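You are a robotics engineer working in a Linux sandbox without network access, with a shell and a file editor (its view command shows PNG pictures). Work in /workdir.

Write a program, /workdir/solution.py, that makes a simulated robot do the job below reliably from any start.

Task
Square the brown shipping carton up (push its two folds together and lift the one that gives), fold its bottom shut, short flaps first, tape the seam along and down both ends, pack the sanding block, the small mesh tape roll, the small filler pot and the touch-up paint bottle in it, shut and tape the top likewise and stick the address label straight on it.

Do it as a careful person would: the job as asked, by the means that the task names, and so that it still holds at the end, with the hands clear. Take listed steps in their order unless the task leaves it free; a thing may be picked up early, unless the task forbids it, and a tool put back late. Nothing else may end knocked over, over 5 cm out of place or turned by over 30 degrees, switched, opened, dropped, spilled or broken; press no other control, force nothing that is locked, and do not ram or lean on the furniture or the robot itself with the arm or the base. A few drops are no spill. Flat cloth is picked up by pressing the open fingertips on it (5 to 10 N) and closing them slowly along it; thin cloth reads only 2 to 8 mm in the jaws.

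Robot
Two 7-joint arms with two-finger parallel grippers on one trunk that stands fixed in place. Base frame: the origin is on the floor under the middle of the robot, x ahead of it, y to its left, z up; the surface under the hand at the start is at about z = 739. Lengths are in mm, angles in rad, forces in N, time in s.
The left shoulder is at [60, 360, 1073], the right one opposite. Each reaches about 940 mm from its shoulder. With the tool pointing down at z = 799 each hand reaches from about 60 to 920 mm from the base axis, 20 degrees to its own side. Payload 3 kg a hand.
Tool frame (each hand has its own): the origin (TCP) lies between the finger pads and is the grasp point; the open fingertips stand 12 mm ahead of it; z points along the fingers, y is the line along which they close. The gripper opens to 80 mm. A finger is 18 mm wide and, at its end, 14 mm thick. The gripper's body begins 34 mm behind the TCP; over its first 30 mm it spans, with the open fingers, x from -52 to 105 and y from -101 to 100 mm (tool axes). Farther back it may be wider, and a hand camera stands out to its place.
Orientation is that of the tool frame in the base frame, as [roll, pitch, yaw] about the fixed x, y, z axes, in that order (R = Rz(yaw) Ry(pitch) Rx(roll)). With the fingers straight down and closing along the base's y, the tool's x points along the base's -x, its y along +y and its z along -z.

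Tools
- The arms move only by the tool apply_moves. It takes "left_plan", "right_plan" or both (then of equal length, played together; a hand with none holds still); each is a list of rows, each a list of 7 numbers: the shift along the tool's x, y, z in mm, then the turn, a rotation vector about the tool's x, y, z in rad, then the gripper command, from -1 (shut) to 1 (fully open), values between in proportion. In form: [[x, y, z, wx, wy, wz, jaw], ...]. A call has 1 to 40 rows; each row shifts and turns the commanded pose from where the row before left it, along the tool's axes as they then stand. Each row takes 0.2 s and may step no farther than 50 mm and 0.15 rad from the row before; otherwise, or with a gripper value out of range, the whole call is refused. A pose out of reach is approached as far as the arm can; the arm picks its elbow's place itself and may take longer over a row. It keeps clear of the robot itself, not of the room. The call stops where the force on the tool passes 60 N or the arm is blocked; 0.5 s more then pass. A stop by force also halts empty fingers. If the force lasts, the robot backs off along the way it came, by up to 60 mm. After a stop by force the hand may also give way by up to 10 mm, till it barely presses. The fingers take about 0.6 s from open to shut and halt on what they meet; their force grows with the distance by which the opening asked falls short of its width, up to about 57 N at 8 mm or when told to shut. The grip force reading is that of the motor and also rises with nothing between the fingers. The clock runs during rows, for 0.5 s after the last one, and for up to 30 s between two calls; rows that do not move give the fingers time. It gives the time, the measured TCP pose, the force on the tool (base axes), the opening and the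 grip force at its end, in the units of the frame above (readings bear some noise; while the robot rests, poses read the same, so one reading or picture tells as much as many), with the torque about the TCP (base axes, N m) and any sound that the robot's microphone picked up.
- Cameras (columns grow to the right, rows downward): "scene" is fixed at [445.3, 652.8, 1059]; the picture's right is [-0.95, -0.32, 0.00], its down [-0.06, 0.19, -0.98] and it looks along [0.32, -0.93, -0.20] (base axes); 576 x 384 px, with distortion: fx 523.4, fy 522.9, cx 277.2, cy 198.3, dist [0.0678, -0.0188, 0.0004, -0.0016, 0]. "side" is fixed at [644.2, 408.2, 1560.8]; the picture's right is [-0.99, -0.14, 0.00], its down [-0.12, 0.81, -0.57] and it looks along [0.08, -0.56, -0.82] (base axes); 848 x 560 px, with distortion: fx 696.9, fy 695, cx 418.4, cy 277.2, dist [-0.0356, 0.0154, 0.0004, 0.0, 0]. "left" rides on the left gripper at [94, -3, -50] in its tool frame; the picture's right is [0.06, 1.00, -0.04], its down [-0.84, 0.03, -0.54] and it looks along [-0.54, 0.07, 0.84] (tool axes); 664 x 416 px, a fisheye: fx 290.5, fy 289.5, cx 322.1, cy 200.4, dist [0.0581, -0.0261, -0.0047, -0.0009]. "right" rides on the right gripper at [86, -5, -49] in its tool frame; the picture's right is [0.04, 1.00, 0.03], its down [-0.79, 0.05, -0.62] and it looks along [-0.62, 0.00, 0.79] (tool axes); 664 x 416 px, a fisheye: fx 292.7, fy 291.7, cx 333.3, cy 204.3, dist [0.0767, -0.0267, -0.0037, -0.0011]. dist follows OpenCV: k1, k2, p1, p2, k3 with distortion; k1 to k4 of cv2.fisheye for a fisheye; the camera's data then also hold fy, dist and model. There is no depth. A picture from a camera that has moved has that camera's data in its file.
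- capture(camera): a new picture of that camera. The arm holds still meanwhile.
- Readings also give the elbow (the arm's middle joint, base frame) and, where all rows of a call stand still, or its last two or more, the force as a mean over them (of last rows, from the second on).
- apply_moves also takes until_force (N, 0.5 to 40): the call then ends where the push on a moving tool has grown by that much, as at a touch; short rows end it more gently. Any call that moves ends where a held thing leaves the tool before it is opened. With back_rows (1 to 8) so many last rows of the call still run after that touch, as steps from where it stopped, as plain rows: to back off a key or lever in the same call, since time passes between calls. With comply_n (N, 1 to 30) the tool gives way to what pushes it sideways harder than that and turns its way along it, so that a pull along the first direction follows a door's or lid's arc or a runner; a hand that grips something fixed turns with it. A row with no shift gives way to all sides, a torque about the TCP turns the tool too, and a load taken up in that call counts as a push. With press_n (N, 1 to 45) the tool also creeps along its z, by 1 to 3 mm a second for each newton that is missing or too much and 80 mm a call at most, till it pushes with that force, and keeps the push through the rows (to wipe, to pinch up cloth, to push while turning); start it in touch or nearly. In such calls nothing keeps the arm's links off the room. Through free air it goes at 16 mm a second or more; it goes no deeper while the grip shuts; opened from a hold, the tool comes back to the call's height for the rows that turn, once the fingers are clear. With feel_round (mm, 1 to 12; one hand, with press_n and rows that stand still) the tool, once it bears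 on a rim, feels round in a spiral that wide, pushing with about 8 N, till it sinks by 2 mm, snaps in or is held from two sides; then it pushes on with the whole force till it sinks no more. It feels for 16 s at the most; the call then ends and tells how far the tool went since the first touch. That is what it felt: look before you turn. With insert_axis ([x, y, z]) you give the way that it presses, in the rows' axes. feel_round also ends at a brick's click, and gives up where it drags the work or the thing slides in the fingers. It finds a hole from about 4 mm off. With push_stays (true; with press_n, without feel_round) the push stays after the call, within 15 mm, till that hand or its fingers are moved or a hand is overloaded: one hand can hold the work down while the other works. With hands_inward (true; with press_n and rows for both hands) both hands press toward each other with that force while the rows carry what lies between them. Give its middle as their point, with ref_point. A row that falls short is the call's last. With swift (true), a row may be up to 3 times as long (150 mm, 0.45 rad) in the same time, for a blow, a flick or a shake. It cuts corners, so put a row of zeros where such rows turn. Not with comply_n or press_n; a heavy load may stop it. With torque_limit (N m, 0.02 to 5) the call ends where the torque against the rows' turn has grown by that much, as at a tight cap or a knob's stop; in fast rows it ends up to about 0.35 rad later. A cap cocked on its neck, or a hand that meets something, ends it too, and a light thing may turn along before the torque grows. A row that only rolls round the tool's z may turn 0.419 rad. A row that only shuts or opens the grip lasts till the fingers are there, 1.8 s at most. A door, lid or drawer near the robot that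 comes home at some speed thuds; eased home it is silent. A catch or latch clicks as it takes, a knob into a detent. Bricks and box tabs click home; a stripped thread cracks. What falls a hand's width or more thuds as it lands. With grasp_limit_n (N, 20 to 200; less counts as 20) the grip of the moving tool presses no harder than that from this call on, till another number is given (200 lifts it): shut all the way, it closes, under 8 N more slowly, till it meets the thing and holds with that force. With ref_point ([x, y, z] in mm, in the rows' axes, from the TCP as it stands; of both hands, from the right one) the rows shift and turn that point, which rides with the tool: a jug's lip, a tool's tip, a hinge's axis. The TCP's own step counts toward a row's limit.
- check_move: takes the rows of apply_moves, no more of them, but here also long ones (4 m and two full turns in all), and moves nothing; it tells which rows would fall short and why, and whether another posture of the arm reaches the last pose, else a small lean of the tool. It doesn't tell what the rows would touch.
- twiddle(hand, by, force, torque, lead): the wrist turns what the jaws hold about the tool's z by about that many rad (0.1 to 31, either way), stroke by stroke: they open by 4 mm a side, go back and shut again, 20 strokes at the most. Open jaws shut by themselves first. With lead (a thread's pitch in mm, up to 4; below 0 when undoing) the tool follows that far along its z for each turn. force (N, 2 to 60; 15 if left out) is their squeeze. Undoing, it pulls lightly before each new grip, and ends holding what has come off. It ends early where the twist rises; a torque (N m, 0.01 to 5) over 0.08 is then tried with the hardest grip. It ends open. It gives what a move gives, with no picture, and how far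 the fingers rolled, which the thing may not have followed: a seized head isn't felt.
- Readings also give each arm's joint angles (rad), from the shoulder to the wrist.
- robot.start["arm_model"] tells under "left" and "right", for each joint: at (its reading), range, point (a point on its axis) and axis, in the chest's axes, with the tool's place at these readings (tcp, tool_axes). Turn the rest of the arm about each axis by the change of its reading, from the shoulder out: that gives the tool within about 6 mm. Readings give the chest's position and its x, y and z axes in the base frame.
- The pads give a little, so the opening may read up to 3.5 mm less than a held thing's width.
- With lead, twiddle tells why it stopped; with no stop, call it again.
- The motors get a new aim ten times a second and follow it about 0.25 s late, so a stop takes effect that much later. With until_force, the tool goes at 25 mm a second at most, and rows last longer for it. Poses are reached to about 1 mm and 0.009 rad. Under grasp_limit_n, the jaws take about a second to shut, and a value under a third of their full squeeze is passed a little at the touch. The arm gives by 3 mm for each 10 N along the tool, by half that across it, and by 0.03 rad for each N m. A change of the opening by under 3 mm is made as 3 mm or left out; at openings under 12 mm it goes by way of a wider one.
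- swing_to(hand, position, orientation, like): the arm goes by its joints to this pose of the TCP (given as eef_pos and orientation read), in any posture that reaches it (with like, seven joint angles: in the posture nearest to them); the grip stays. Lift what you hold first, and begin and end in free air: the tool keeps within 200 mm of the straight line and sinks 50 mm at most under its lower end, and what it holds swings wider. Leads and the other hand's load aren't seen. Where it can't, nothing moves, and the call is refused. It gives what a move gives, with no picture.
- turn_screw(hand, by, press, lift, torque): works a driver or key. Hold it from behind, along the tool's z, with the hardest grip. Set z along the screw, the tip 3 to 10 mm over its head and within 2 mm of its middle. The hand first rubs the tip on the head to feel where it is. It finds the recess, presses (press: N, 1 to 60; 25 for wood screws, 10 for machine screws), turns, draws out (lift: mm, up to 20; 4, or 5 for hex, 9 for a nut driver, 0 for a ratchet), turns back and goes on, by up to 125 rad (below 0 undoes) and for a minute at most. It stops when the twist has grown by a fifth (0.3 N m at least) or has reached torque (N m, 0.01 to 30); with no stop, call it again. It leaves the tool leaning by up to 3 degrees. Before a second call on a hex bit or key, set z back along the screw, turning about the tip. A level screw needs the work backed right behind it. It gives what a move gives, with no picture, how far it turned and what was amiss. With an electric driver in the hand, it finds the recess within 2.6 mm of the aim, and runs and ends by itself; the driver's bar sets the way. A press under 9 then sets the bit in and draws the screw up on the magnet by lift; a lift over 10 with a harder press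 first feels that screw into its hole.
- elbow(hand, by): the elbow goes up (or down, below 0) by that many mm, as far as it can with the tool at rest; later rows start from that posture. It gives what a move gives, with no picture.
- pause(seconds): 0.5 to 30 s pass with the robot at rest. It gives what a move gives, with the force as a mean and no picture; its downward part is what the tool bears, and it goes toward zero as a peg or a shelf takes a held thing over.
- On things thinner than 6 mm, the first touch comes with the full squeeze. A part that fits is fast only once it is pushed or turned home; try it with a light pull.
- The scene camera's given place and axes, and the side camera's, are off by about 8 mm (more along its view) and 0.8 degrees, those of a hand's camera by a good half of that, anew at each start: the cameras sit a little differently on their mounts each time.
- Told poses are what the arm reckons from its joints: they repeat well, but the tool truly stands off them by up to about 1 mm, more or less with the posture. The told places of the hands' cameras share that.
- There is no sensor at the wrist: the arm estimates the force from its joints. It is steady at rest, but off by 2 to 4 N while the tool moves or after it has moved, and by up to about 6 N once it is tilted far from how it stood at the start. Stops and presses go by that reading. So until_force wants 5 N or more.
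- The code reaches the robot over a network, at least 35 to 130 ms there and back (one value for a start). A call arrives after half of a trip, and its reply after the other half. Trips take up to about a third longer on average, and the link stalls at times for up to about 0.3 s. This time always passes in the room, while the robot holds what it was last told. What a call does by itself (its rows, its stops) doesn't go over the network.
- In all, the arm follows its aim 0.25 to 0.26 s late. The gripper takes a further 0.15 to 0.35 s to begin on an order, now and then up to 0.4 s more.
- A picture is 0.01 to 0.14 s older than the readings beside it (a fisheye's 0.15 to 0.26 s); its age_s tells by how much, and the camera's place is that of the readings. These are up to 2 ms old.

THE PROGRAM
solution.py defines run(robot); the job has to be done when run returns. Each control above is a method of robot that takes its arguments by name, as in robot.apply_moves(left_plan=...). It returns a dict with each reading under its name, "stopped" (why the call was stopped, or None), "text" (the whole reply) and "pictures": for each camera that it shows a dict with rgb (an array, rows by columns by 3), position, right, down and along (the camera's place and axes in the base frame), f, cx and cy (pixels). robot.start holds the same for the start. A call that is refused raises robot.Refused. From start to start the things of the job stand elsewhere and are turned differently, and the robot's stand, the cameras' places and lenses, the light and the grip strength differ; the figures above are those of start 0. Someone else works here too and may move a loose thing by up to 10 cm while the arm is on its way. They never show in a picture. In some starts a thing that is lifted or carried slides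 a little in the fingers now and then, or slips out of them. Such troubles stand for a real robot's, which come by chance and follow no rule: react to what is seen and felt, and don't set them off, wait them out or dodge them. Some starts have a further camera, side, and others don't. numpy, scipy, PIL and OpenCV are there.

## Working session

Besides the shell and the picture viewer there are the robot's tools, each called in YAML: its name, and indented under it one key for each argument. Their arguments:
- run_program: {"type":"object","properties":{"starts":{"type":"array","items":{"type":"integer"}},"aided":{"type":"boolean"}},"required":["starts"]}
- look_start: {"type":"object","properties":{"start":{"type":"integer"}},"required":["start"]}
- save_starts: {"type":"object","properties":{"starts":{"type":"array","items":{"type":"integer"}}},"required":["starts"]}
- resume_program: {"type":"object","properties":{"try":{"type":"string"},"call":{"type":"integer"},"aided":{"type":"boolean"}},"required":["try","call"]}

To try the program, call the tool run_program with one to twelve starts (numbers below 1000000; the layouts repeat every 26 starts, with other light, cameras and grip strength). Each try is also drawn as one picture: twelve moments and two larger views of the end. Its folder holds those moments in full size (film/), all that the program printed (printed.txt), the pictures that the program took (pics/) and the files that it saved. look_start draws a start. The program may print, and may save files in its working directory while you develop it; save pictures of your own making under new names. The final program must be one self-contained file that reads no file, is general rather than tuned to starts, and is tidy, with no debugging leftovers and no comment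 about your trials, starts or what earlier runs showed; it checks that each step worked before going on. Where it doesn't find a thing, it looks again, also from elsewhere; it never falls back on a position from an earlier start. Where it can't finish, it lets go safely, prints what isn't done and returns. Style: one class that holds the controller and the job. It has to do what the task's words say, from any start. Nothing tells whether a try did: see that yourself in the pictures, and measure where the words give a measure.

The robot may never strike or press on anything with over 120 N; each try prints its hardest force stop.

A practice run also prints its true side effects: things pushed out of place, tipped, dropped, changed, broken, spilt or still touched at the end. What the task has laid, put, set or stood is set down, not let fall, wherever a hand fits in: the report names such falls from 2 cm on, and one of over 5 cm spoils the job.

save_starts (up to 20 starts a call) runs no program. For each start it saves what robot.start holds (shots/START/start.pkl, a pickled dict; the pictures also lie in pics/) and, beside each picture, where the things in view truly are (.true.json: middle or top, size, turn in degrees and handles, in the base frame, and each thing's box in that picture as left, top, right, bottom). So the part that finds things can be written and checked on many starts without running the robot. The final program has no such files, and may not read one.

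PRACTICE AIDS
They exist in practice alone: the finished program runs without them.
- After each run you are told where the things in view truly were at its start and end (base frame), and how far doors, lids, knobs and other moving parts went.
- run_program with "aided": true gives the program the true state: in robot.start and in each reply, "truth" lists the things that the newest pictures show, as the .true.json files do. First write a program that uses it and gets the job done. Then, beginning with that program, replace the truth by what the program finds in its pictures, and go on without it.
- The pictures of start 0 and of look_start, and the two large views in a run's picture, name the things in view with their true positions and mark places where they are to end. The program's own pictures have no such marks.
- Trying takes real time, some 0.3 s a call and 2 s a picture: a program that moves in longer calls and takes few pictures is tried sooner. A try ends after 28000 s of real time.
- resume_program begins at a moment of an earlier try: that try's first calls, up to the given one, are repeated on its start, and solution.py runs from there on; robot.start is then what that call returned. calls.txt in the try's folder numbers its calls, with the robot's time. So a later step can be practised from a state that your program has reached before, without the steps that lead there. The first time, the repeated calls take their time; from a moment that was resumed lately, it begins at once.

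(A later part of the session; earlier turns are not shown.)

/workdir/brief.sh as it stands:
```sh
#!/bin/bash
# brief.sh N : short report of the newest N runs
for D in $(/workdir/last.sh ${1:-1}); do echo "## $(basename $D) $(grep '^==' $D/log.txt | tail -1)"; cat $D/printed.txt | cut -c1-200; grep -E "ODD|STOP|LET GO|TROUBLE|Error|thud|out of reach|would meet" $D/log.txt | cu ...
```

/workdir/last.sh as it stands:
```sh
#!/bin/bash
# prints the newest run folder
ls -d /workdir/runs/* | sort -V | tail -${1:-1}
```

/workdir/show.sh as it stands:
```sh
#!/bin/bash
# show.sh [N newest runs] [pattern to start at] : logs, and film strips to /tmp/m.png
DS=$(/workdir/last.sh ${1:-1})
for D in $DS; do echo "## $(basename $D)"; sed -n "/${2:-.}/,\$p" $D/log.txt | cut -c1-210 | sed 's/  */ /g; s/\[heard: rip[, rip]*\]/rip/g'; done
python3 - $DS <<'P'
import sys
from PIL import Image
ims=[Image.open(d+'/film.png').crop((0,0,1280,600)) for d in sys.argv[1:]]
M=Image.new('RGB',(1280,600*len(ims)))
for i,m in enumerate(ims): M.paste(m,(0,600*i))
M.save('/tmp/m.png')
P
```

run_program:
  starts: [39,41,42,43,44,63]
  aided: true

```text
start 39: the program ran to its end; ended at 776 s after 591 calls; force stops 0; side effects: none; picture: runs/081_start39/film.png
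truly, at the start (base frame, mm): brown shipping carton middle [703.0, -83.0, 740.0], turned -79.0 degrees; sanding block middle [781.0, 278.0, 758.0], turned 83.0 degrees; brown shipping carton inside top [659.0, -91.0, 827.0], turned -79.0 degrees; small mesh tape roll middle [796.0, 169.0, 767.0], turned -168.0 degrees; small filler pot middle [611.0, 196.0, 769.0], turned -165.0 degrees; touch-up paint bottle middle [645.0, 255.0, 774.0], turned 85.0 degrees; address label middle [934.0, -241.0, 814.0], turned -89.0 degrees; brown shipping carton back bottom flap middle [644.0, -267.0, 750.0], turned to 0.0 degrees (shut 90.0, open 0.0); brown shipping carton right bottom flap middle [654.0, -301.0, 743.0], turned to -0.0 degrees (shut 90.0, open 0.0); brown shipping carton front bottom flap middle [611.0, -101.0, 740.0], turned to 0.0 degrees (shut 90.0, open 0.0); brown shipping carton left bottom flap middle [608.0, -65.0, 747.0], turned to 0.0 degrees (shut 90.0, open 0.0); brown shipping carton back wall middle [736.0, -249.0, 750.0], turned to 178.0 degrees (shut 90.0, open 0.0); touch-up goods board middle [717.0, 222.0, 744.0], turned 90.0 degrees; brown shipping carton right wall middle [742.0, -284.0, 743.0], turned to 2.0 degrees (shut 90.0, open 0.0); brown shipping carton left wall middle [696.0, -48.0, 747.0], turned to 2.0 degrees (shut 90.0, open 0.0); brown shipping carton back top flap middle [828.0, -232.0, 750.0], turned to 0.0 degrees (shut 90.0, open 0.0)
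truly, at the end (base frame, mm): brown shipping carton middle [654.0, -7.0, 791.0], turned -13.0 degrees; sanding block middle [644.0, -56.0, 806.0], turned 167.0 degrees; brown shipping carton inside top [635.0, -91.0, 746.0], turned -13.0 degrees; small mesh tape roll middle [574.0, -113.0, 768.0], turned 153.0 degrees; small filler pot middle [644.0, -60.0, 767.0], turned -26.0 degrees; touch-up paint bottle middle [653.0, -128.0, 774.0], turned 65.0 degrees; address label middle [628.0, -134.0, 843.0], turned -103.0 degrees; brown shipping carton back top flap middle [630.0, -135.0, 841.0], turned to 90.2 degrees (shut 90.0, open 0.0); brown shipping carton left top flap middle [561.0, -73.0, 838.0], turned to 90.0 degrees (shut 90.0, open 0.0); brown shipping carton front top flap middle [644.0, -49.0, 841.0], turned to 90.2 degrees (shut 90.0, open 0.0); brown shipping carton back wall middle [620.0, -177.0, 791.0], turned to 91.8 degrees (shut 90.0, open 0.0); brown shipping carton left wall middle [518.0, -65.0, 791.0], turned to 88.2 degrees (shut 90.0, open 0.0); brown shipping carton left bottom flap middle [561.0, -73.0, 744.0], turned to 89.7 degrees (shut 90.0, open 0.0); brown shipping carton back bottom flap middle [630.0, -135.0, 740.0], turned to 90.0 degrees (shut 90.0, open 0.0); brown shipping carton right wall middle [756.0, -119.0, 791.0], turned to 88.2 degrees (shut 90.0, open 0.0); brown shipping carton front bottom flap middle [644.0, -49.0, 740.0], turned to 90.0 degrees (shut 90.0, open 0.0)
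truly, parts that move: brown shipping carton back bottom flap turns from 90 (shut) to 0 (open) degrees: 0 at the start, -0.1 to 90.3 on the way, 90 at the end; brown shipping carton right bottom flap turns from 90 (shut) to 0 (open) degrees: -0 at the start, -0 to 92.5 on the way, 89.7 at the end; brown shipping carton front bottom flap turns from 90 (shut) to 0 (open) degrees: 0 at the start, -3.7 to 90.3 on the way, 90 at the end; brown shipping carton left bottom flap turns from 90 (shut) to 0 (open) degrees: 0 at the start, 0 to 94.9 on the way, 89.7 at the end; brown shipping carton back wall turns from 90 (shut) to 0 (open) degrees: 178 at the start, 89 to 178 on the way, 91.8 at the end; brown shipping carton right wall turns from 90 (shut) to 0 (open) degrees: 2 at the start, 2 to 91 on the way, 88.2 at the end; brown shipping carton left wall turns from 90 (shut) to 0 (open) degrees: 2 at the start, 2 to 91 on the way, 88.2 at the end; brown shipping carton back top flap turns from 90 (shut) to 0 (open) degrees: 0 at the start, -0.5 to 90.3 on the way, 90.2 at the end
The label sits 2 mm from the middle of the flap, turned by 0.6 degrees.

start 41: the program ran to its end; ended at 766 s after 594 calls; force stops 0; side effects: none; picture: runs/081_start41/film.png
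truly, at the start (base frame, mm): brown shipping carton middle [713.0, -132.0, 734.0], turned -88.0 degrees; sanding block middle [763.0, 139.0, 752.0], turned -161.0 degrees; brown shipping carton inside top [668.0, -133.0, 820.0], turned -88.0 degrees; small mesh tape roll middle [662.0, 103.0, 761.0], turned -168.0 degrees; small filler pot middle [672.0, 234.0, 763.0], turned -132.0 degrees; touch-up paint bottle middle [737.0, 251.0, 769.0], turned -47.0 degrees; address label middle [948.0, -317.0, 807.0], turned -85.0 degrees; touch-up goods board middle [710.0, 172.0, 738.0], turned 3.0 degrees; brown shipping carton back bottom flap middle [624.0, -304.0, 744.0], turned to 0.0 degrees (shut 90.0, open 0.0); brown shipping carton front bottom flap middle [619.0, -135.0, 734.0], turned to 0.0 degrees (shut 90.0, open 0.0); brown shipping carton left bottom flap middle [622.0, -99.0, 741.0], turned to 0.0 degrees (shut 90.0, open 0.0); brown shipping carton right bottom flap middle [629.0, -339.0, 737.0], turned to -0.0 degrees (shut 90.0, open 0.0); orange crew t-shirt middle [745.0, 520.0, 776.0], its own corners (two of the hem, then the upper outer ends) [[652.0, 503.0, 735.0], [754.0, 540.0, 734.0], [677.0, 384.0, 744.0], [671.0, 573.0, 733.0]], the middle of its top edge [858.0, 499.0, 736.0], 12% lying open; brown shipping carton back wall middle [718.0, -301.0, 744.0], turned to 178.0 degrees (shut 90.0, open 0.0); brown shipping carton left wall middle [712.0, -97.0, 741.0], turned to 2.0 degrees (shut 90.0, open 0.0); brown shipping carton right wall middle [719.0, -337.0, 737.0], turned to 2.0 degrees (shut 90.0, open 0.0)
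truly, at the end (base frame, mm): brown shipping carton middle [659.0, -39.0, 784.0], turned -11.0 degrees; sanding block middle [649.0, -89.0, 804.0], turned -11.0 degrees; brown shipping carton inside top [643.0, -124.0, 740.0], turned -11.0 degrees; small mesh tape roll middle [579.0, -139.0, 762.0], turned 166.0 degrees; small filler pot middle [652.0, -89.0, 760.0], turned 8.0 degrees; touch-up paint bottle middle [667.0, -157.0, 769.0], turned -126.0 degrees; address label middle [639.0, -167.0, 837.0], turned -101.0 degrees; brown shipping carton back top flap middle [641.0, -168.0, 835.0], turned to 90.2 degrees (shut 90.0, open 0.0); brown shipping carton left top flap middle [569.0, -108.0, 831.0], turned to 90.0 degrees (shut 90.0, open 0.0); brown shipping carton front top flap middle [651.0, -81.0, 835.0], turned to 90.2 degrees (shut 90.0, open 0.0); brown shipping carton right top flap middle [723.0, -141.0, 831.0], turned to 90.0 degrees (shut 90.0, open 0.0); brown shipping carton back wall middle [633.0, -210.0, 784.0], turned to 92.3 degrees (shut 90.0, open 0.0); brown shipping carton left wall middle [526.0, -101.0, 784.0], turned to 87.7 degrees (shut 90.0, open 0.0); brown shipping carton left bottom flap middle [569.0, -108.0, 737.0], turned to 89.7 degrees (shut 90.0, open 0.0); brown shipping carton back bottom flap middle [641.0, -168.0, 734.0], turned to 90.0 degrees (shut 90.0, open 0.0); brown shipping carton right wall middle [766.0, -148.0, 784.0], turned to 87.7 degrees (shut 90.0, open 0.0)
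truly, parts that move: brown shipping carton back bottom flap turns from 90 (shut) to 0 (open) degrees: 0 at the start, -0.1 to 90.3 on the way, 90 at the end; brown shipping carton front bottom flap turns from 90 (shut) to 0 (open) degrees: 0 at the start, -3.9 to 90.3 on the way, 90 at the end; brown shipping carton left bottom flap turns from 90 (shut) to 0 (open) degrees: 0 at the start, 0 to 96.6 on the way, 89.7 at the end; brown shipping carton right bottom flap turns from 90 (shut) to 0 (open) degrees: -0 at the start, -0 to 91.9 on the way, 89.7 at the end; brown shipping carton back wall turns from 90 (shut) to 0 (open) degrees: 178 at the start, 89.3 to 178 on the way, 92.3 at the end; brown shipping carton left wall turns from 90 (shut) to 0 (open) degrees: 2 at the start, 2 to 90.7 on the way, 87.7 at the end; brown shipping carton right wall turns from 90 (shut) to 0 (open) degrees: 2 at the start, 2 to 90.7 on the way, 87.7 at the end; brown shipping carton right top flap turns from 90 (shut) to 0 (open) degrees: -0 at the start, -1.5 to 92.2 on the way, 90 at the end
The label sits 2 mm from the middle of the flap, turned by 0.4 degrees.

start 42: the program ran to its end; ended at 823 s after 646 calls; force stops 0; side effects: none; picture: runs/081_start42/film.png
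truly, at the start (base frame, mm): sanding block middle [780.0, 343.0, 758.0], turned -92.0 degrees; brown shipping carton inside top [701.0, 25.0, 828.0], turned -110.0 degrees; small mesh tape roll middle [607.0, 277.0, 770.0], turned 98.0 degrees; small filler pot middle [737.0, 245.0, 770.0], turned 93.0 degrees; touch-up paint bottle middle [637.0, 363.0, 777.0], turned -168.0 degrees; address label middle [893.0, -174.0, 815.0], turned -81.0 degrees; brown shipping carton back bottom flap middle [597.0, -118.0, 751.0], turned to 0.0 degrees (shut 90.0, open 0.0); brown shipping carton right bottom flap middle [589.0, -153.0, 745.0], turned to -0.0 degrees (shut 90.0, open 0.0); brown shipping carton back wall middle [686.0, -150.0, 751.0], turned to 178.0 degrees (shut 90.0, open 0.0); brown shipping carton right wall middle [674.0, -183.0, 745.0], turned to 2.0 degrees (shut 90.0, open 0.0); brown shipping carton front bottom flap middle [655.0, 42.0, 742.0], turned to 0.0 degrees (shut 90.0, open 0.0); brown shipping carton back top flap middle [774.0, -182.0, 751.0], turned to 0.0 degrees (shut 90.0, open 0.0); brown shipping carton right top flap middle [759.0, -213.0, 745.0], turned to -0.0 degrees (shut 90.0, open 0.0); touch-up goods board middle [703.0, 314.0, 745.0], turned 82.0 degrees; brown shipping carton left bottom flap middle [670.0, 73.0, 749.0], turned to 0.0 degrees (shut 90.0, open 0.0); brown shipping carton left wall middle [755.0, 43.0, 749.0], turned to 2.0 degrees (shut 90.0, open 0.0)
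truly, at the end (base frame, mm): brown shipping carton middle [641.0, 42.0, 792.0], turned -12.0 degrees; sanding block middle [627.0, -5.0, 809.0], turned -12.0 degrees; brown shipping carton inside top [623.0, -43.0, 748.0], turned -12.0 degrees; small mesh tape roll middle [564.0, -63.0, 771.0], turned 57.0 degrees; small filler pot middle [632.0, -9.0, 768.0], turned -137.0 degrees; touch-up paint bottle middle [642.0, -78.0, 776.0], turned 157.0 degrees; address label middle [614.0, -84.0, 845.0], turned -103.0 degrees; brown shipping carton back top flap middle [619.0, -87.0, 843.0], turned to 90.2 degrees (shut 90.0, open 0.0); brown shipping carton left top flap middle [549.0, -25.0, 839.0], turned to 90.0 degrees (shut 90.0, open 0.0); brown shipping carton front top flap middle [632.0, -1.0, 843.0], turned to 90.2 degrees (shut 90.0, open 0.0); brown shipping carton right top flap middle [702.0, -62.0, 839.0], turned to 90.0 degrees (shut 90.0, open 0.0); brown shipping carton back wall middle [610.0, -129.0, 792.0], turned to 92.3 degrees (shut 90.0, open 0.0); brown shipping carton left wall middle [507.0, -18.0, 792.0], turned to 87.7 degrees (shut 90.0, open 0.0); brown shipping carton left bottom flap middle [549.0, -25.0, 745.0], turned to 89.7 degrees (shut 90.0, open 0.0); brown shipping carton back bottom flap middle [619.0, -87.0, 742.0], turned to 90.0 degrees (shut 90.0, open 0.0); brown shipping carton right wall middle [745.0, -70.0, 792.0], turned to 87.7 degrees (shut 90.0, open 0.0)
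truly, parts that move: brown shipping carton back bottom flap turns from 90 (shut) to 0 (open) degrees: 0 at the start, -0.1 to 90.3 on the way, 90 at the end; brown shipping carton right bottom flap turns from 90 (shut) to 0 (open) degrees: -0 at the start, -0 to 91.7 on the way, 89.7 at the end; brown shipping carton back wall turns from 90 (shut) to 0 (open) degrees: 178 at the start, 89.1 to 178 on the way, 92.3 at the end; brown shipping carton right wall turns from 90 (shut) to 0 (open) degrees: 2 at the start, 2 to 90.9 on the way, 87.7 at the end; brown shipping carton front bottom flap turns from 90 (shut) to 0 (open) degrees: 0 at the start, -3.9 to 90.3 on the way, 90 at the end; brown shipping carton back top flap turns from 90 (shut) to 0 (open) degrees: 0 at the start, 0 to 90.3 on the way, 90.2 at the end; brown shipping carton right top flap turns from 90 (shut) to 0 (open) degrees: -0 at the start, -1.5 to 90.3 on the way, 90 at the end; brown shipping carton left bottom flap turns from 90 (shut) to 0 (open) degrees: 0 at the start, 0 to 95.9 on the way, 89.7 at the end
Trying again: stopped in row 4 (left hand): the held thing left the tool; the commanded pose is now the measured one.
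Trying again: the pot is not where it was.
Trying again: stopped in row 5 (left hand): the held thing left the tool; the commanded pose is now the measured one.
The label sits 6 mm from the middle of the flap, turned by 0.5 degrees.

start 43: the program ran to its end; ended at 759 s after 581 calls; force stops 0; side effects: none; picture: runs/081_start43/film.png
truly, at the start (base frame, mm): brown shipping carton middle [711.0, -6.0, 737.0], turned -103.0 degrees; sanding block middle [757.0, 222.0, 753.0], turned 111.0 degrees; brown shipping carton inside top [667.0, 3.0, 823.0], turned -103.0 degrees; small mesh tape roll middle [735.0, 311.0, 766.0], turned 48.0 degrees; small filler pot middle [864.0, 313.0, 766.0], turned -50.0 degrees; touch-up paint bottle middle [889.0, 202.0, 774.0], turned 58.0 degrees; address label middle [947.0, -207.0, 810.0], turned -76.0 degrees; brown shipping carton back bottom flap middle [582.0, -152.0, 746.0], turned to 0.0 degrees (shut 90.0, open 0.0); brown shipping carton right bottom flap middle [578.0, -187.0, 740.0], turned to -0.0 degrees (shut 90.0, open 0.0); brown shipping carton back wall middle [673.0, -172.0, 746.0], turned to 178.0 degrees (shut 90.0, open 0.0); brown shipping carton front bottom flap middle [619.0, 14.0, 737.0], turned to 0.0 degrees (shut 90.0, open 0.0); brown shipping carton left bottom flap middle [631.0, 48.0, 744.0], turned to 0.0 degrees (shut 90.0, open 0.0); brown shipping carton back top flap middle [765.0, -193.0, 746.0], turned to 0.0 degrees (shut 90.0, open 0.0); brown shipping carton left wall middle [718.0, 28.0, 744.0], turned to 2.0 degrees (shut 90.0, open 0.0); brown shipping carton front top flap middle [802.0, -27.0, 737.0], turned to 0.0 degrees (shut 90.0, open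 0.0); brown shipping carton left top flap middle [806.0, 8.0, 744.0], turned to 0.0 degrees (shut 90.0, open 0.0)
truly, at the end (base frame, mm): brown shipping carton middle [660.0, -12.0, 787.0], turned -13.0 degrees; sanding block middle [648.0, -60.0, 801.0], turned 168.0 degrees; brown shipping carton inside top [641.0, -96.0, 743.0], turned -13.0 degrees; small mesh tape roll middle [580.0, -114.0, 768.0], turned 4.0 degrees; small filler pot middle [648.0, -62.0, 764.0], turned 70.0 degrees; touch-up paint bottle middle [661.0, -132.0, 774.0], turned 20.0 degrees; address label middle [637.0, -138.0, 840.0], turned -103.0 degrees; brown shipping carton back top flap middle [638.0, -140.0, 838.0], turned to 90.2 degrees (shut 90.0, open 0.0); brown shipping carton left top flap middle [568.0, -78.0, 834.0], turned to 90.0 degrees (shut 90.0, open 0.0); brown shipping carton front top flap middle [651.0, -54.0, 838.0], turned to 90.2 degrees (shut 90.0, open 0.0); brown shipping carton back wall middle [629.0, -182.0, 787.0], turned to 92.3 degrees (shut 90.0, open 0.0); brown shipping carton left wall middle [526.0, -70.0, 787.0], turned to 87.7 degrees (shut 90.0, open 0.0); brown shipping carton left bottom flap middle [568.0, -78.0, 740.0], turned to 89.7 degrees (shut 90.0, open 0.0); brown shipping carton back bottom flap middle [638.0, -140.0, 737.0], turned to 90.0 degrees (shut 90.0, open 0.0); brown shipping carton front bottom flap middle [651.0, -54.0, 737.0], turned to 90.0 degrees (shut 90.0, open 0.0); brown shipping carton right wall middle [763.0, -124.0, 787.0], turned to 87.7 degrees (shut 90.0, open 0.0)
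truly, parts that move: brown shipping carton back bottom flap turns from 90 (shut) to 0 (open) degrees: 0 at the start, 0 to 90.3 on the way, 90 at the end; brown shipping carton right bottom flap turns from 90 (shut) to 0 (open) degrees: -0 at the start, -0 to 92 on the way, 89.7 at the end; brown shipping carton back wall turns from 90 (shut) to 0 (open) degrees: 178 at the start, 90.2 to 178 on the way, 92.3 at the end; brown shipping carton front bottom flap turns from 90 (shut) to 0 (open) degrees: 0 at the start, -3.8 to 90.3 on the way, 90 at the end; brown shipping carton left bottom flap turns from 90 (shut) to 0 (open) degrees: 0 at the start, 0 to 93.3 on the way, 89.7 at the end; brown shipping carton back top flap turns from 90 (shut) to 0 (open) degrees: 0 at the start, 0 to 90.3 on the way, 90.2 at the end; brown shipping carton left wall turns from 90 (shut) to 0 (open) degrees: 2 at the start, 2 to 89.8 on the way, 87.7 at the end; brown shipping carton front top flap turns from 90 (shut) to 0 (open) degrees: 0 at the start, -1.1 to 90.3 on the way, 90.2 at the end
Trying again: the bottle is not where it was.
The label sits 2 mm from the middle of the flap, turned by 0.4 degrees.

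start 44: the program ran to its end; ended at 683 s after 546 calls; force stops 0; side effects: none; picture: runs/081_start44/film.png
truly, at the start (base frame, mm): brown shipping carton middle [695.0, -145.0, 738.0], turned -82.0 degrees; sanding block middle [761.0, 109.0, 754.0], turned -46.0 degrees; brown shipping carton inside top [650.0, -151.0, 825.0], turned -82.0 degrees; small mesh tape roll middle [702.0, 160.0, 766.0], turned 169.0 degrees; small filler pot middle [829.0, 247.0, 770.0], turned -177.0 degrees; touch-up paint bottle middle [865.0, 163.0, 773.0], turned -130.0 degrees; address label middle [911.0, -314.0, 812.0], turned -101.0 degrees; brown shipping carton back bottom flap middle [625.0, -326.0, 748.0], turned to 0.0 degrees (shut 90.0, open 0.0); brown shipping carton right bottom flap middle [633.0, -361.0, 741.0], turned to -0.0 degrees (shut 90.0, open 0.0); brown shipping carton back wall middle [718.0, -314.0, 748.0], turned to 178.0 degrees (shut 90.0, open 0.0); brown shipping carton right wall middle [722.0, -349.0, 741.0], turned to 2.0 degrees (shut 90.0, open 0.0); brown shipping carton front bottom flap middle [602.0, -158.0, 738.0], turned to 0.0 degrees (shut 90.0, open 0.0); brown shipping carton left bottom flap middle [601.0, -123.0, 745.0], turned to 0.0 degrees (shut 90.0, open 0.0); touch-up goods board middle [773.0, 156.0, 742.0], turned -53.0 degrees; brown shipping carton left wall middle [690.0, -111.0, 745.0], turned to 2.0 degrees (shut 90.0, open 0.0); brown shipping carton back top flap middle [810.0, -301.0, 748.0], turned to 0.0 degrees (shut 90.0, open 0.0)
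truly, at the end (base frame, mm): brown shipping carton middle [663.0, -32.0, 789.0], turned -12.0 degrees; sanding block middle [654.0, -83.0, 807.0], turned 168.0 degrees; brown shipping carton inside top [645.0, -117.0, 744.0], turned -12.0 degrees; small mesh tape roll middle [584.0, -138.0, 767.0], turned 125.0 degrees; small filler pot middle [655.0, -85.0, 767.0], turned -37.0 degrees; touch-up paint bottle middle [665.0, -154.0, 773.0], turned 160.0 degrees; address label middle [640.0, -162.0, 841.0], turned -102.0 degrees; brown shipping carton back top flap middle [643.0, -161.0, 839.0], turned to 90.2 degrees (shut 90.0, open 0.0); brown shipping carton left top flap middle [572.0, -101.0, 836.0], turned to 90.0 degrees (shut 90.0, open 0.0); brown shipping carton front top flap middle [654.0, -75.0, 839.0], turned to 90.2 degrees (shut 90.0, open 0.0); brown shipping carton back wall middle [634.0, -204.0, 789.0], turned to 92.3 degrees (shut 90.0, open 0.0); brown shipping carton left wall middle [529.0, -94.0, 789.0], turned to 87.7 degrees (shut 90.0, open 0.0); brown shipping carton left bottom flap middle [572.0, -101.0, 742.0], turned to 89.7 degrees (shut 90.0, open 0.0); brown shipping carton back bottom flap middle [643.0, -161.0, 738.0], turned to 90.0 degrees (shut 90.0, open 0.0); brown shipping carton right wall middle [768.0, -143.0, 789.0], turned to 87.7 degrees (shut 90.0, open 0.0); brown shipping carton front bottom flap middle [654.0, -75.0, 738.0], turned to 90.0 degrees (shut 90.0, open 0.0)
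truly, parts that move: brown shipping carton back bottom flap turns from 90 (shut) to 0 (open) degrees: 0 at the start, 0 to 90.3 on the way, 90 at the end; brown shipping carton right bottom flap turns from 90 (shut) to 0 (open) degrees: -0 at the start, -0 to 91.9 on the way, 89.7 at the end; brown shipping carton back wall turns from 90 (shut) to 0 (open) degrees: 178 at the start, 87.9 to 178 on the way, 92.3 at the end; brown shipping carton right wall turns from 90 (shut) to 0 (open) degrees: 2 at the start, 2 to 92.1 on the way, 87.7 at the end; brown shipping carton front bottom flap turns from 90 (shut) to 0 (open) degrees: 0 at the start, -3.9 to 90.3 on the way, 90 at the end; brown shipping carton left bottom flap turns from 90 (shut) to 0 (open) degrees: 0 at the start, 0 to 95.2 on the way, 89.7 at the end; brown shipping carton left wall turns from 90 (shut) to 0 (open) degrees: 2 at the start, 2 to 92.1 on the way, 87.7 at the end; brown shipping carton back top flap turns from 90 (shut) to 0 (open) degrees: 0 at the start, -0.4 to 90.3 on the way, 90.2 at the end
The label sits 3 mm from the middle of the flap, turned by 0.0 degrees.

start 63: the program ran to its end; ended at 1008 s after 871 calls; force stops 0; side effects: owner gun on the floor; picture: runs/081_start63/film.png
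truly, at the start (base frame, mm): brown shipping carton middle [745.0, -183.0, 748.0], turned -131.0 degrees; sanding block middle [701.0, 80.0, 764.0], turned 71.0 degrees; brown shipping carton inside top [711.0, -154.0, 835.0], turned -131.0 degrees; small mesh tape roll middle [849.0, 84.0, 775.0], turned 29.0 degrees; small filler pot middle [739.0, 137.0, 778.0], turned -75.0 degrees; touch-up paint bottle middle [822.0, 8.0, 785.0], turned 43.0 degrees; address label middle [867.0, -390.0, 821.0], turned -104.0 degrees; brown shipping carton right bottom flap middle [542.0, -279.0, 751.0], turned to -0.0 degrees (shut 90.0, open 0.0); brown shipping carton back bottom flap middle [563.0, -250.0, 758.0], turned to 0.0 degrees (shut 90.0, open 0.0); brown shipping carton back wall middle [633.0, -311.0, 758.0], turned to 178.0 degrees (shut 90.0, open 0.0); brown shipping carton back top flap middle [704.0, -373.0, 758.0], turned to 0.0 degrees (shut 90.0, open 0.0); brown shipping carton front bottom flap middle [674.0, -121.0, 748.0], turned to 0.0 degrees (shut 90.0, open 0.0); brown shipping carton left bottom flap middle [700.0, -97.0, 755.0], turned to 0.0 degrees (shut 90.0, open 0.0); touch-up goods board middle [777.0, 78.0, 752.0], turned -122.0 degrees; brown shipping carton left wall middle [768.0, -157.0, 755.0], turned to 2.0 degrees (shut 90.0, open 0.0); red tape gun middle [634.0, -577.0, 775.0], turned -32.0 degrees
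truly, at the end (base frame, mm): brown shipping carton middle [618.0, -37.0, 799.0], turned -14.0 degrees; sanding block middle [604.0, -85.0, 821.0], turned 166.0 degrees; brown shipping carton inside top [598.0, -122.0, 754.0], turned -14.0 degrees; small mesh tape roll middle [535.0, -143.0, 776.0], turned -12.0 degrees; small filler pot middle [606.0, -89.0, 776.0], turned 94.0 degrees; touch-up paint bottle middle [618.0, -146.0, 785.0], turned 24.0 degrees; address label middle [867.0, -390.0, 821.0], turned -104.0 degrees; brown shipping carton front top flap middle [608.0, -79.0, 849.0], turned to 90.1 degrees (shut 90.0, open 0.0); brown shipping carton back top flap middle [594.0, -166.0, 849.0], turned to 90.0 degrees (shut 90.0, open 0.0); brown shipping carton back wall middle [584.0, -207.0, 799.0], turned to 92.2 degrees (shut 90.0, open 0.0); brown shipping carton left top flap middle [525.0, -102.0, 846.0], turned to 89.8 degrees (shut 90.0, open 0.0); brown shipping carton right top flap middle [677.0, -142.0, 846.0], turned to 89.8 degrees (shut 90.0, open 0.0); touch-up goods board middle [776.0, 77.0, 752.0], turned -122.0 degrees; brown shipping carton left wall middle [483.0, -94.0, 799.0], turned to 87.8 degrees (shut 90.0, open 0.0); brown shipping carton front bottom flap middle [608.0, -79.0, 748.0], turned to 90.0 degrees (shut 90.0, open 0.0); brown shipping carton back bottom flap middle [594.0, -166.0, 748.0], turned to 90.0 degrees (shut 90.0, open 0.0)
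truly, parts that move: brown shipping carton right bottom flap turns from 90 (shut) to 0 (open) degrees: -0 at the start, -0 to 92.4 on the way, 89.7 at the end; brown shipping carton back bottom flap turns from 90 (shut) to 0 (open) degrees: 0 at the start, -0.1 to 90.3 on the way, 90 at the end; brown shipping carton back wall turns from 90 (shut) to 0 (open) degrees: 178 at the start, 89.3 to 178 on the way, 92.2 at the end; brown shipping carton back top flap turns from 90 (shut) to 0 (open) degrees: 0 at the start, 0 to 90.3 on the way, 90 at the end; brown shipping carton front bottom flap turns from 90 (shut) to 0 (open) degrees: 0 at the start, -4 to 90.3 on the way, 90 at the end; brown shipping carton left bottom flap turns from 90 (shut) to 0 (open) degrees: 0 at the start, 0 to 96.4 on the way, 89.7 at the end; brown shipping carton left wall turns from 90 (shut) to 0 (open) degrees: 2 at the start, 2 to 90.7 on the way, 87.8 at the end; brown shipping carton right wall turns from 90 (shut) to 0 (open) degrees: 2 at the start, 2 to 90.7 on the way, 87.8 at the end
Trying again: the roll is not where it was.
Trying again: something is in the way beside the block.
Trying again: some of the tape is missing.
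Trying again: a pose is out of reach.
While letting go: a pose is out of reach.
Trying again: a pose is out of reach.
While letting go: a pose is out of reach.
Trying again: a pose is out of reach.
TROUBLE seal2 a pose is out of reach
```

```bash
cd /workdir && cp dev/job.py solution.py; ./brief.sh 6 170; df -h /workdir | tail -1
```

```text
## 081_start39 == label t=687
The label sits 2 mm from the middle of the flap, turned by 0.6 degrees.
## 081_start41 == label t=691
The label sits 2 mm from the middle of the flap, turned by 0.4 degrees.
 ODD confirm tape gun [4.4 1.5 0.5] q0.70 
 ODD short seal:811 fetch_gun:851 right : row 7, 8, 9, 10, 11 (row 7: the arm is stretched; short by 17.0 mm and 0.035 rad; another posture of 
 ODD short seal:811 fetch_gun:851 right : row 1, 2, 3, 4 (row 1: the arm is stretched; short by 40.0 mm and 0.07 rad; another posture of the ar
 ODD short seal:811 fetch_gun:851 right : row 1, 2, 3 (row 1: the arm is stretched; short by 46.0 mm and 0.087 rad; another posture of the arm 
 ODD short seal:811 fetch_gun:851 right : row 1, 2 (row 1: the arm is stretched; short by 46.0 mm and 0.087 rad; another posture of the arm rea
 ODD short seal:811 fetch_gun:851 right : row 1 (row 1: the arm is stretched; short by 46.0 mm and 0.087 rad; another posture of the arm reache
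 ODD short seal:811 fetch_gun:851 right : row 1 (row 1: the arm is stretched; short by 44.0 mm and 0.07 rad; another posture of the arm reaches
 ODD short seal:811 fetch_gun:851 right : row 1 (row 1: the arm is stretched; short by 12.0 mm and 0.017 rad; another posture of the arm reache
 ODD short seal:814 return_gun:857 right : row 22, 23 (row 22: the arm is stretched; short by 24.0 mm and 0.035 rad; another posture of the arm 
 ODD short seal:814 return_gun:857 right : row 1 (row 1: the arm is stretched; short by 49.0 mm and 0.052 rad; another posture of the arm reache
 ODD short seal:814 return_gun:857 right : row 1 (row 1: the arm is stretched; short by 47.0 mm and 0.052 rad; another posture of the arm reache
 ODD short seal:814 return_gun:857 right : row 1 (row 1: the arm is stretched; short by 45.0 mm and 0.052 rad; another posture of the arm reache
 ODD short seal:814 return_gun:857 right : row 1 (row 1: the arm is stretched; short by 13.0 mm and 0.017 rad; another posture of the arm reache
 ODD confirm tape gun [4.9 2. 0.6] q0.64 
 ODD short seal:811 fetch_gun:851 right : row 7, 8, 9, 10, 11 (row 7: the arm is stretched; short by 20.0 mm and 0.035 rad; another posture of 
 ODD short seal:811 fetch_gun:851 right : row 1, 2, 3, 4 (row 1: the arm is stretched; short by 37.0 mm and 0.07 rad; another posture of the ar
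 ODD short seal:811 fetch_gun:851 right : row 1, 2, 3 (row 1: the arm is stretched; short by 47.0 mm and 0.087 rad; another posture of the arm 
 ODD short seal:811 fetch_gun:851 right : row 1, 2 (row 1: the arm is stretched; short by 47.0 mm and 0.087 rad; another posture of the arm rea
 ODD short seal:811 fetch_gun:851 right : row 1 (row 1: the arm is stretched; short by 47.0 mm and 0.087 rad; another posture of the arm reache
 ODD short seal:811 fetch_gun:851 right : row 1 (row 1: the arm is stretched; short by 44.0 mm and 0.07 rad; another posture of the arm reaches
 ODD short seal:814 return_gun:857 right : row 22, 23 (row 22: the arm is stretched; short by 26.0 mm and 0.035 rad; another posture of the arm 
 ODD short seal:814 return_gun:857 right : row 1 (row 1: the arm is stretched; short by 49.0 mm and 0.052 rad; another posture of the arm reache
 ODD short seal:814 return_gun:857 right : row 1 (row 1: the arm is stretched; short by 47.0 mm and 0.052 rad; another posture of the arm reache
 ODD short seal:814 return_gun:857 right : row 1 (row 1: the arm is stretched; short by 38.0 mm and 0.035 rad; another posture of the arm reache
 ODD short seal:814 return_gun:857 right : row 1 (row 1: the arm is stretched; short by 25.0 mm and 0.035 rad; another posture of the arm reache
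## 081_start42 == label t=734
Trying again: stopped in row 4 (left hand): the held thing left the tool; the commanded pose is now the measured one.
Trying again: the pot is not where it was.
Trying again: stopped in row 5 (left hand): the held thing left the tool; the commanded pose is now the measured one.
The label sits 6 mm from the middle of the flap, turned by 0.5 degrees.
301 STOP pick:985 L 2,0,-1 R -2,0,1 | c=2,-1,52 y0 th88 bottle -465,-104,37 t0 4 (left hand): the held thing left the tool; the commanded p 
LET GO stopped in row 4 (left hand): the held thing left the tool; the commanded pose is now the measured one
 ODD confirm pot [ 56. -45.3 0. ] q0.07 
LET GO the pot is not where it was
387 STOP pick:987 L 1,0,0 R -1,0,2 | c=2,0,52 y0 th88 pot -379,-55,30 t0 5 (left hand): the held thing left the tool; the commanded p [heard: thud]
LET GO stopped in row 5 (left hand): the held thing left the tool; the commanded pose is now the measured one
## 081_start43 == label t=658
Trying again: the bottle is not where it was.
The label sits 2 mm from the middle of the flap, turned by 0.4 degrees.
 ODD confirm bottle [ 58.1 -31. -0. ] q0.04 
LET GO the bottle is not where it was
 ODD carton labelled ('left', 'right') c=4,3,52 y0 th88 q0.54
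 ODD find label [-4.3 2.1 0.3] q1.62 s0.38
 ODD confirm label [-4.6 1. -0.3] q1.32 
 ODD confirm label [-4.3 -5.7 0.7] q1.56 
 ODD carton labelled ('left', 'right') c=4,3,52 y0 th88 q0.53
## 081_start44 == label t=616
The label sits 3 mm from the middle of the flap, turned by 0.0 degrees.
## 081_start63 == seal2 t=703
Trying again: the roll is not where it was.
Trying again: something is in the way beside the block.
Trying again: some of the tape is missing.
Trying again: a pose is out of reach.
While letting go: a pose is out of reach.
Trying again: a pose is out of reach.
While letting go: a pose is out of reach.
Trying again: a pose is out of reach.
TROUBLE seal2 a pose is out of reach
 ODD confirm roll [29. 12.6 -0. ] q0.00 
LET GO the roll is not where it was
LET GO something is in the way beside the block
 ODD leg -124 -0.01 -0.00 0.23
LET GO some of the tape is missing
 ODD short seal:813 tape:912 right : row 10, 11 (row 10: joint 2, 5, 6 at its end (1 is at the shoulder); short by 30.0 mm and 0.105 rad; 
 ODD short seal:813 tape:912 right : row 1 (row 1: joint 2, 5, 6 at its end (1 is at the shoulder); short by 41.0 mm and 0.14 rad; another
 ODD short seal:813 tape:912 right : row 1 (row 1: joint 2, 5, 6 at its end (1 is at the shoulder); short by 42.0 mm and 0.14 rad; another
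 ODD short seal:813 tape:912 right : row 1 (row 1: joint 2, 5, 6 at its end (1 is at the shoulder); short by 44.0 mm and 0.14 rad; another
 ODD short seal:813 tape:912 right : row 1 (row 1: joint 2, 5, 6 at its end (1 is at the shoulder); short by 44.0 mm and 0.14 rad; another
 ODD short seal:813 tape:912 right : row 1 (row 1: joint 2, 5, 6 at its end (1 is at the shoulder); short by 44.0 mm and 0.14 rad; another
697 STOP tape:912 L 1,-1,0 R 0,2,-4 | c=1,5,53 y0 th88 gun -40,17,1 roller 200,-43,179 [heard: snap]
LET GO a pose is out of reach
 ODD short let_go:1224 let_go:289 right : row 2, 3, 4, 5, 6, 7 (row 2: joint 2, 5, 6 at its end (1 is at the shoulder); short by 19.0 mm and 0.
 ODD short let_go:1224 let_go:289 right : row 1, 2, 3, 4, 5 (row 1: joint 2, 5, 6 at its end (1 is at the shoulder); short by 37.0 mm and 0.017
 ODD short let_go:1224 let_go:289 right : row 1, 2, 3, 4 (row 1: joint 2, 5, 6 at its end (1 is at the shoulder); short by 48.0 mm and 0.017 ra
 ODD short let_go:1224 let_go:289 right : row 1, 2, 3 (row 1: joint 2, 5, 6 at its end (1 is at the shoulder); short by 48.0 mm and 0.017 rad; 
 ODD short let_go:1224 let_go:289 right : row 1, 2 (row 1: joint 2, 5, 6 at its end (1 is at the shoulder); short by 48.0 mm and 0.017 rad; ano
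 ODD short let_go:1224 let_go:289 right : row 1 (row 1: joint 2, 5, 6 at its end (1 is at the shoulder); short by 48.0 mm and 0.017 rad; anothe
 ODD short let_go:1224 let_go:289 right : row 1 (row 1: joint 2, 5, 6 at its end (1 is at the shoulder); short by 48.0 mm and 0.017 rad; anothe
 ODD short let_go:1224 let_go:289 right : row 1 (row 1: joint 2, 5, 6 at its end (1 is at the shoulder); short by 48.0 mm and 0.017 rad; anothe
 ODD short let_go:1224 let_go:289 right : row 1 (row 1: joint 2, 5, 6 at its end (1 is at the shoulder); short by 48.0 mm and 0.017 rad; anothe
 ODD short let_go:1224 let_go:289 right : row 1 (row 1: joint 2, 5, 6 at its end (1 is at the shoulder); short by 48.0 mm and 0.017 rad; anothe
717 STOP let_go:289 L 1,-2,1 R 1,1,-3 | c=1,5,53 y0 th88 gun -41,17,1 roller 211,-44,180 
 ODD short seal:811 fetch_gun:837 right : row 1, 2, 3, 4, 5, 6, 7, 8, 9, 10, 11, 12, 13, 14, 15, 16, 17 (row 1: joint 2, 5, 6 at its end (1 is 
 ODD short seal:811 fetch_gun:837 right : row 1, 2, 3, 4, 5, 6, 7, 8, 9, 10, 11, 12, 13, 14, 15, 16 (row 1: joint 5, 6 at its end (1 is at the 
 ODD short seal:811 fetch_gun:837 right : row 1, 2, 3, 4, 5, 6, 7, 8, 9, 10, 11, 12, 13, 14, 15 (row 1: joint 5, 6 at its end (1 is at the shou
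 ODD short seal:811 fetch_gun:837 right : row 1, 2, 3, 4, 5, 6, 7, 8, 9, 10, 11, 12, 13, 14 (row 1: joint 5, 6 at its end (1 is at the shoulder
 ODD short seal:811 fetch_gun:837 right : row 1, 2, 3, 4, 5, 6, 7, 8, 9, 10, 11, 12, 13 (row 1: joint 5, 6 at its end (1 is at the shoulder); s
 ODD short seal:811 fetch_gun:837 right : row 1, 2, 3, 4, 5, 6, 7, 8, 9, 10, 11, 12 (row 1: joint 5, 6 at its end (1 is at the shoulder); short
 ODD short seal:811 fetch_gun:837 right : row 1, 2, 3, 4, 5, 6, 7, 8, 9, 10, 11 (row 1: joint 5, 6 at its end (1 is at the shoulder); short by 
 ODD short seal:811 fetch_gun:837 right : row 1, 2, 3, 4, 5, 6, 7, 8, 9, 10 (row 1: joint 5, 6 at its end (1 is at the shoulder); short by 10.0
 ODD short seal:811 fetch_gun:837 right : row 1, 2, 3, 4, 5, 6, 7, 8, 9 (row 1: joint 5, 6 at its end (1 is at the shoulder); short by 10.0 mm 
 ODD short seal:811 fetch_gun:837 right : row 1, 2, 3, 4, 5, 6, 7, 8 (row 1: joint 5, 6 at its end (1 is at the shoulder); short by 15.0 mm and
 ODD short seal:811 fetch_gun:837 right : row 1, 2, 3, 4, 5, 6, 7 (row 1: joint 5, 6 at its end (1 is at the shoulder); short by 20.0 mm and 0.
 ODD short seal:811 fetch_gun:837 right : row 1, 2, 3, 4, 5, 6 (row 1: joint 5, 6 at its end (1 is at the shoulder); short by 25.0 mm and 0.14 
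 ODD short seal:811 fetch_gun:837 right : row 1, 2, 3, 4, 5 (row 1: joint 5, 6 at its end (1 is at the shoulder); short by 30.0 mm and 0.14 rad
 ODD short seal:811 fetch_gun:837 right : row 1, 2, 3, 4 (row 1: joint 5, 6 at its end (1 is at the shoulder); short by 34.0 mm and 0.14 rad; a
 ODD short seal:811 fetch_gun:837 right : row 1, 2, 3 (row 1: joint 5, 6 at its end (1 is at the shoulder); short by 39.0 mm and 0.14 rad; anot
 ODD short seal:811 fetch_gun:837 right : row 1, 2 (row 1: joint 5, 6 at its end (1 is at the shoulder); short by 43.0 mm and 0.14 rad; another
 ODD short seal:811 fetch_gun:837 right : row 1 (row 1: joint 5, 6 at its end (1 is at the shoulder); short by 47.0 mm and 0.14 rad; another po
 ODD short seal:811 fetch_gun:837 right : row 1 (row 1: joint 5, 6 at its end (1 is at the shoulder); short by 47.0 mm and 0.14 rad; another po
 ODD short seal:811 fetch_gun:837 right : row 1 (row 1: joint 5, 6 at its end (1 is at the shoulder); short by 47.0 mm and 0.14 rad; another po
 ODD short seal:811 fetch_gun:837 right : row 1 (row 1: joint 5, 6 at its end (1 is at the shoulder); short by 47.0 mm and 0.14 rad; another po
 ODD short seal:811 fetch_gun:837 right : row 1 (row 1: joint 5, 6 at its end (1 is at the shoulder); short by 47.0 mm and 0.14 rad; another po
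763 STOP fetch_gun:837 L 1,-2,0 R 0,2,2 | c=0,5,53 y0 th88 [heard: thud]
LET GO a pose is out of reach
 ODD short let_go:1224 let_go:295 right : row 2, 3, 4 (row 2: joint 5, 6 at its end (1 is at the shoulder); short by 20.0 mm and 0.0 rad; anoth
 ODD short let_go:1224 let_go:295 right : row 1, 2 (row 1: joint 5, 6 at its end (1 is at the shoulder); short by 37.0 mm and 0.0 rad; another 
 ODD short let_go:1224 let_go:295 right : row 1 (row 1: joint 5, 6 at its end (1 is at the shoulder); short by 47.0 mm and 0.017 rad; another p
 ODD short let_go:1224 let_go:295 right : row 1 (row 1: joint 5, 6 at its end (1 is at the shoulder); short by 47.0 mm and 0.017 rad; another p
 ODD short let_go:1224 let_go:295 right : row 1 (row 1: joint 5, 6 at its end (1 is at the shoulder); short by 47.0 mm and 0.017 rad; another p
 ODD short let_go:1224 let_go:295 right : row 1 (row 1: joint 5, 6 at its end (1 is at the shoulder); short by 47.0 mm and 0.017 rad; another p
 ODD short let_go:1224 let_go:295 right : row 1 (row 1: joint 5, 6 at its end (1 is at the shoulder); short by 48.0 mm and 0.035 rad; another p
779 STOP let_go:295 L 1,-3,1 R 0,3,1 | c=0,5,53 y0 th88 
 ODD short seal:811 fetch_gun:837 right : row 1, 2, 3, 4, 5, 6, 7, 8, 9, 10, 11, 12, 14 (row 1: joint 5, 6 at its end (1 is at the shoulder); s
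 ODD short seal:811 fetch_gun:837 right : row 1, 2, 3, 4, 5, 6, 7, 8, 9, 10, 11, 13 (row 1: joint 5, 6 at its end (1 is at the shoulder); short
 ODD short seal:811 fetch_gun:837 right : row 1, 2, 3, 4, 5, 6, 7, 8, 9, 10, 12 (row 1: joint 5, 6 at its end (1 is at the shoulder); short by 
 ODD short seal:811 fetch_gun:837 right : row 1, 2, 3, 4, 5, 6, 7, 8, 9, 10 (row 1: joint 5, 6 at its end (1 is at the shoulder); short by 9.0 
 ODD short seal:811 fetch_gun:837 right : row 1, 2, 3, 4, 5, 6, 7, 8, 9 (row 1: joint 5, 6 at its end (1 is at the shoulder); short by 9.0 mm a
 ODD short seal:811 fetch_gun:837 right : row 1, 2, 3, 4, 5, 6, 7, 8, 9 (row 1: joint 5, 6 at its end (1 is at the shoulder); short by 9.0 mm a
 ODD short seal:811 fetch_gun:837 right : row 1, 2, 3, 4, 5, 6, 7, 8 (row 1: joint 5, 6 at its end (1 is at the shoulder); short by 9.0 mm and 
 ODD short seal:811 fetch_gun:837 right : row 1, 2, 3, 4, 5, 6, 7 (row 1: joint 5, 6 at its end (1 is at the shoulder); short by 14.0 mm and 0.
 ODD short seal:811 fetch_gun:837 right : row 1, 2, 3, 4, 5, 6 (row 1: joint 5, 6 at its end (1 is at the shoulder); short by 20.0 mm and 0.14 
 ODD short seal:811 fetch_gun:837 right : row 1, 2, 3, 4, 5 (row 1: joint 5, 6 at its end (1 is at the shoulder); short by 25.0 mm and 0.14 rad
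 ODD short seal:811 fetch_gun:837 right : row 1, 2, 3, 4 (row 1: joint 5, 6 at its end (1 is at the shoulder); short by 30.0 mm and 0.14 rad; a
 ODD short seal:811 fetch_gun:837 right : row 1, 2, 3 (row 1: joint 5, 6 at its end (1 is at the shoulder); short by 36.0 mm and 0.14 rad; anot
 ODD short seal:811 fetch_gun:837 right : row 1, 2 (row 1: joint 5, 6 at its end (1 is at the shoulder); short by 40.0 mm and 0.14 rad; another
 ODD short seal:811 fetch_gun:837 right : row 1 (row 1: joint 5, 6 at its end (1 is at the shoulder); short by 43.0 mm and 0.14 rad; another po
 ODD short seal:811 fetch_gun:837 right : row 1 (row 1: joint 5, 6 at its end (1 is at the shoulder); short by 43.0 mm and 0.14 rad; another po
 ODD short seal:811 fetch_gun:837 right : row 1 (row 1: joint 5, 6 at its end (1 is at the shoulder); short by 43.0 mm and 0.14 rad; another po
 ODD short seal:811 fetch_gun:837 right : row 1 (row 1: joint 5, 6 at its end (1 is at the shoulder); short by 43.0 mm and 0.14 rad; another po
 ODD short seal:811 fetch_gun:837 right : row 1 (row 1: joint 5, 6 at its end (1 is at the shoulder); short by 43.0 mm and 0.14 rad; another po
819 STOP fetch_gun:837 L 1,-3,1 R 2,0,2 | c=0,5,53 y0 th88 
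LET GO a pose is out of reach
 ODD short let_go:1224 let_go:295 right : row 1, 2, 3, 4 (row 1: joint 5, 6 at its end (1 is at the shoulder); short by 6.0 mm and 0.0 rad; ano
 ODD short let_go:1224 let_go:295 right : row 1, 2, 3 (row 1: joint 5, 6 at its end (1 is at the shoulder); short by 14.0 mm and 0.017 rad; ano
 ODD short let_go:1224 let_go:295 right : row 1, 2 (row 1: joint 5, 6 at its end (1 is at the shoulder); short by 25.0 mm and 0.017 rad; anothe
 ODD short let_go:1224 let_go:295 right : row 1 (row 1: joint 5, 6 at its end (1 is at the shoulder); short by 37.0 mm and 0.017 rad; another p
 ODD short let_go:1224 let_go:295 right : row 1 (row 1: joint 5, 6 at its end (1 is at the shoulder); short by 35.0 mm and 0.017 rad; another p
 ODD short let_go:1224 let_go:295 right : row 1 (row 1: joint 5, 6 at its end (1 is at the shoulder); short by 34.0 mm and 0.017 rad; another p
 ODD short let_go:1224 let_go:295 right : row 1 (row 1: joint 5, 6 at its end (1 is at the shoulder); short by 32.0 mm and 0.035 rad; another p
 ODD short let_go:1224 let_go:295 right : row 1 (row 1: joint 5, 6 at its end (1 is at the shoulder); short by 30.0 mm and 0.035 rad; another p
 right hand out of reach, approached as far as the arm can: row 1 (row 1: joint 5, 6 at its end (1 is at the shoulder); short by 30.0 mm and 0.035 rad) right joints 
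 ODD short seal:811 fetch_gun:837 right : row 1, 2, 3, 4, 5, 6, 7, 8, 9, 10, 11 (row 1: joint 5, 6 at its end (1 is at the shoulder); short by 
 ODD short seal:811 fetch_gun:837 right : row 1, 2, 3, 4, 5, 6, 7, 8, 9, 10 (row 1: joint 5, 6 at its end (1 is at the shoulder); short by 9.0 
 ODD short seal:811 fetch_gun:837 right : row 1, 2, 3, 4, 5, 6, 7, 8, 9 (row 1: joint 5, 6 at its end (1 is at the shoulder); short by 9.0 mm a
 ODD short seal:811 fetch_gun:837 right : row 1, 2, 3, 4, 5, 6, 7, 8 (row 1: joint 5, 6 at its end (1 is at the shoulder); short by 9.0 mm and 
 ODD short seal:811 fetch_gun:837 right : row 1, 2, 3, 4, 5, 6, 7 (row 1: joint 5, 6 at its end (1 is at the shoulder); short by 9.0 mm and 0.1
 ODD short seal:811 fetch_gun:837 right : row 1, 2, 3, 4, 5, 6 (row 1: joint 5, 6 at its end (1 is at the shoulder); short by 13.0 mm and 0.14 
 ODD short seal:811 fetch_gun:837 right : row 1, 2, 3, 4, 5 (row 1: joint 5, 6 at its end (1 is at the shoulder); short by 20.0 mm and 0.14 rad
 ODD short seal:811 fetch_gun:837 right : row 1, 2, 3, 4 (row 1: joint 5, 6 at its end (1 is at the shoulder); short by 26.0 mm and 0.14 rad; a
 ODD short seal:811 fetch_gun:837 right : row 1, 2, 3 (row 1: joint 5, 6 at its end (1 is at the shoulder); short by 31.0 mm and 0.14 rad; anot
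 ODD short seal:811 fetch_gun:837 right : row 1, 2 (row 1: joint 5, 6 at its end (1 is at the shoulder); short by 35.0 mm and 0.14 rad; another
 ODD short seal:811 fetch_gun:837 right : row 1 (row 1: joint 5, 6 at its end (1 is at the shoulder); short by 39.0 mm and 0.14 rad; another po
 ODD short seal:811 fetch_gun:837 right : row 1 (row 1: joint 5, 6 at its end (1 is at the shoulder); short by 39.0 mm and 0.14 rad; another po
 ODD short seal:811 fetch_gun:837 right : row 1 (row 1: joint 5, 6 at its end (1 is at the shoulder); short by 39.0 mm and 0.14 rad; another po
 ODD short seal:811 fetch_gun:837 right : row 1 (row 1: joint 5, 6 at its end (1 is at the shoulder); short by 39.0 mm and 0.14 rad; another po
 ODD short seal:811 fetch_gun:837 right : row 1 (row 1: joint 5, 6 at its end (1 is at the shoulder); short by 39.0 mm and 0.14 rad; another po
871 STOP fetch_gun:837 L 1,-1,1 R 2,1,1 | c=0,5,53 y0 th88 
TROUBLE a pose is out of reach
/dev/vda        252G  5.2G   76G   7% /
```

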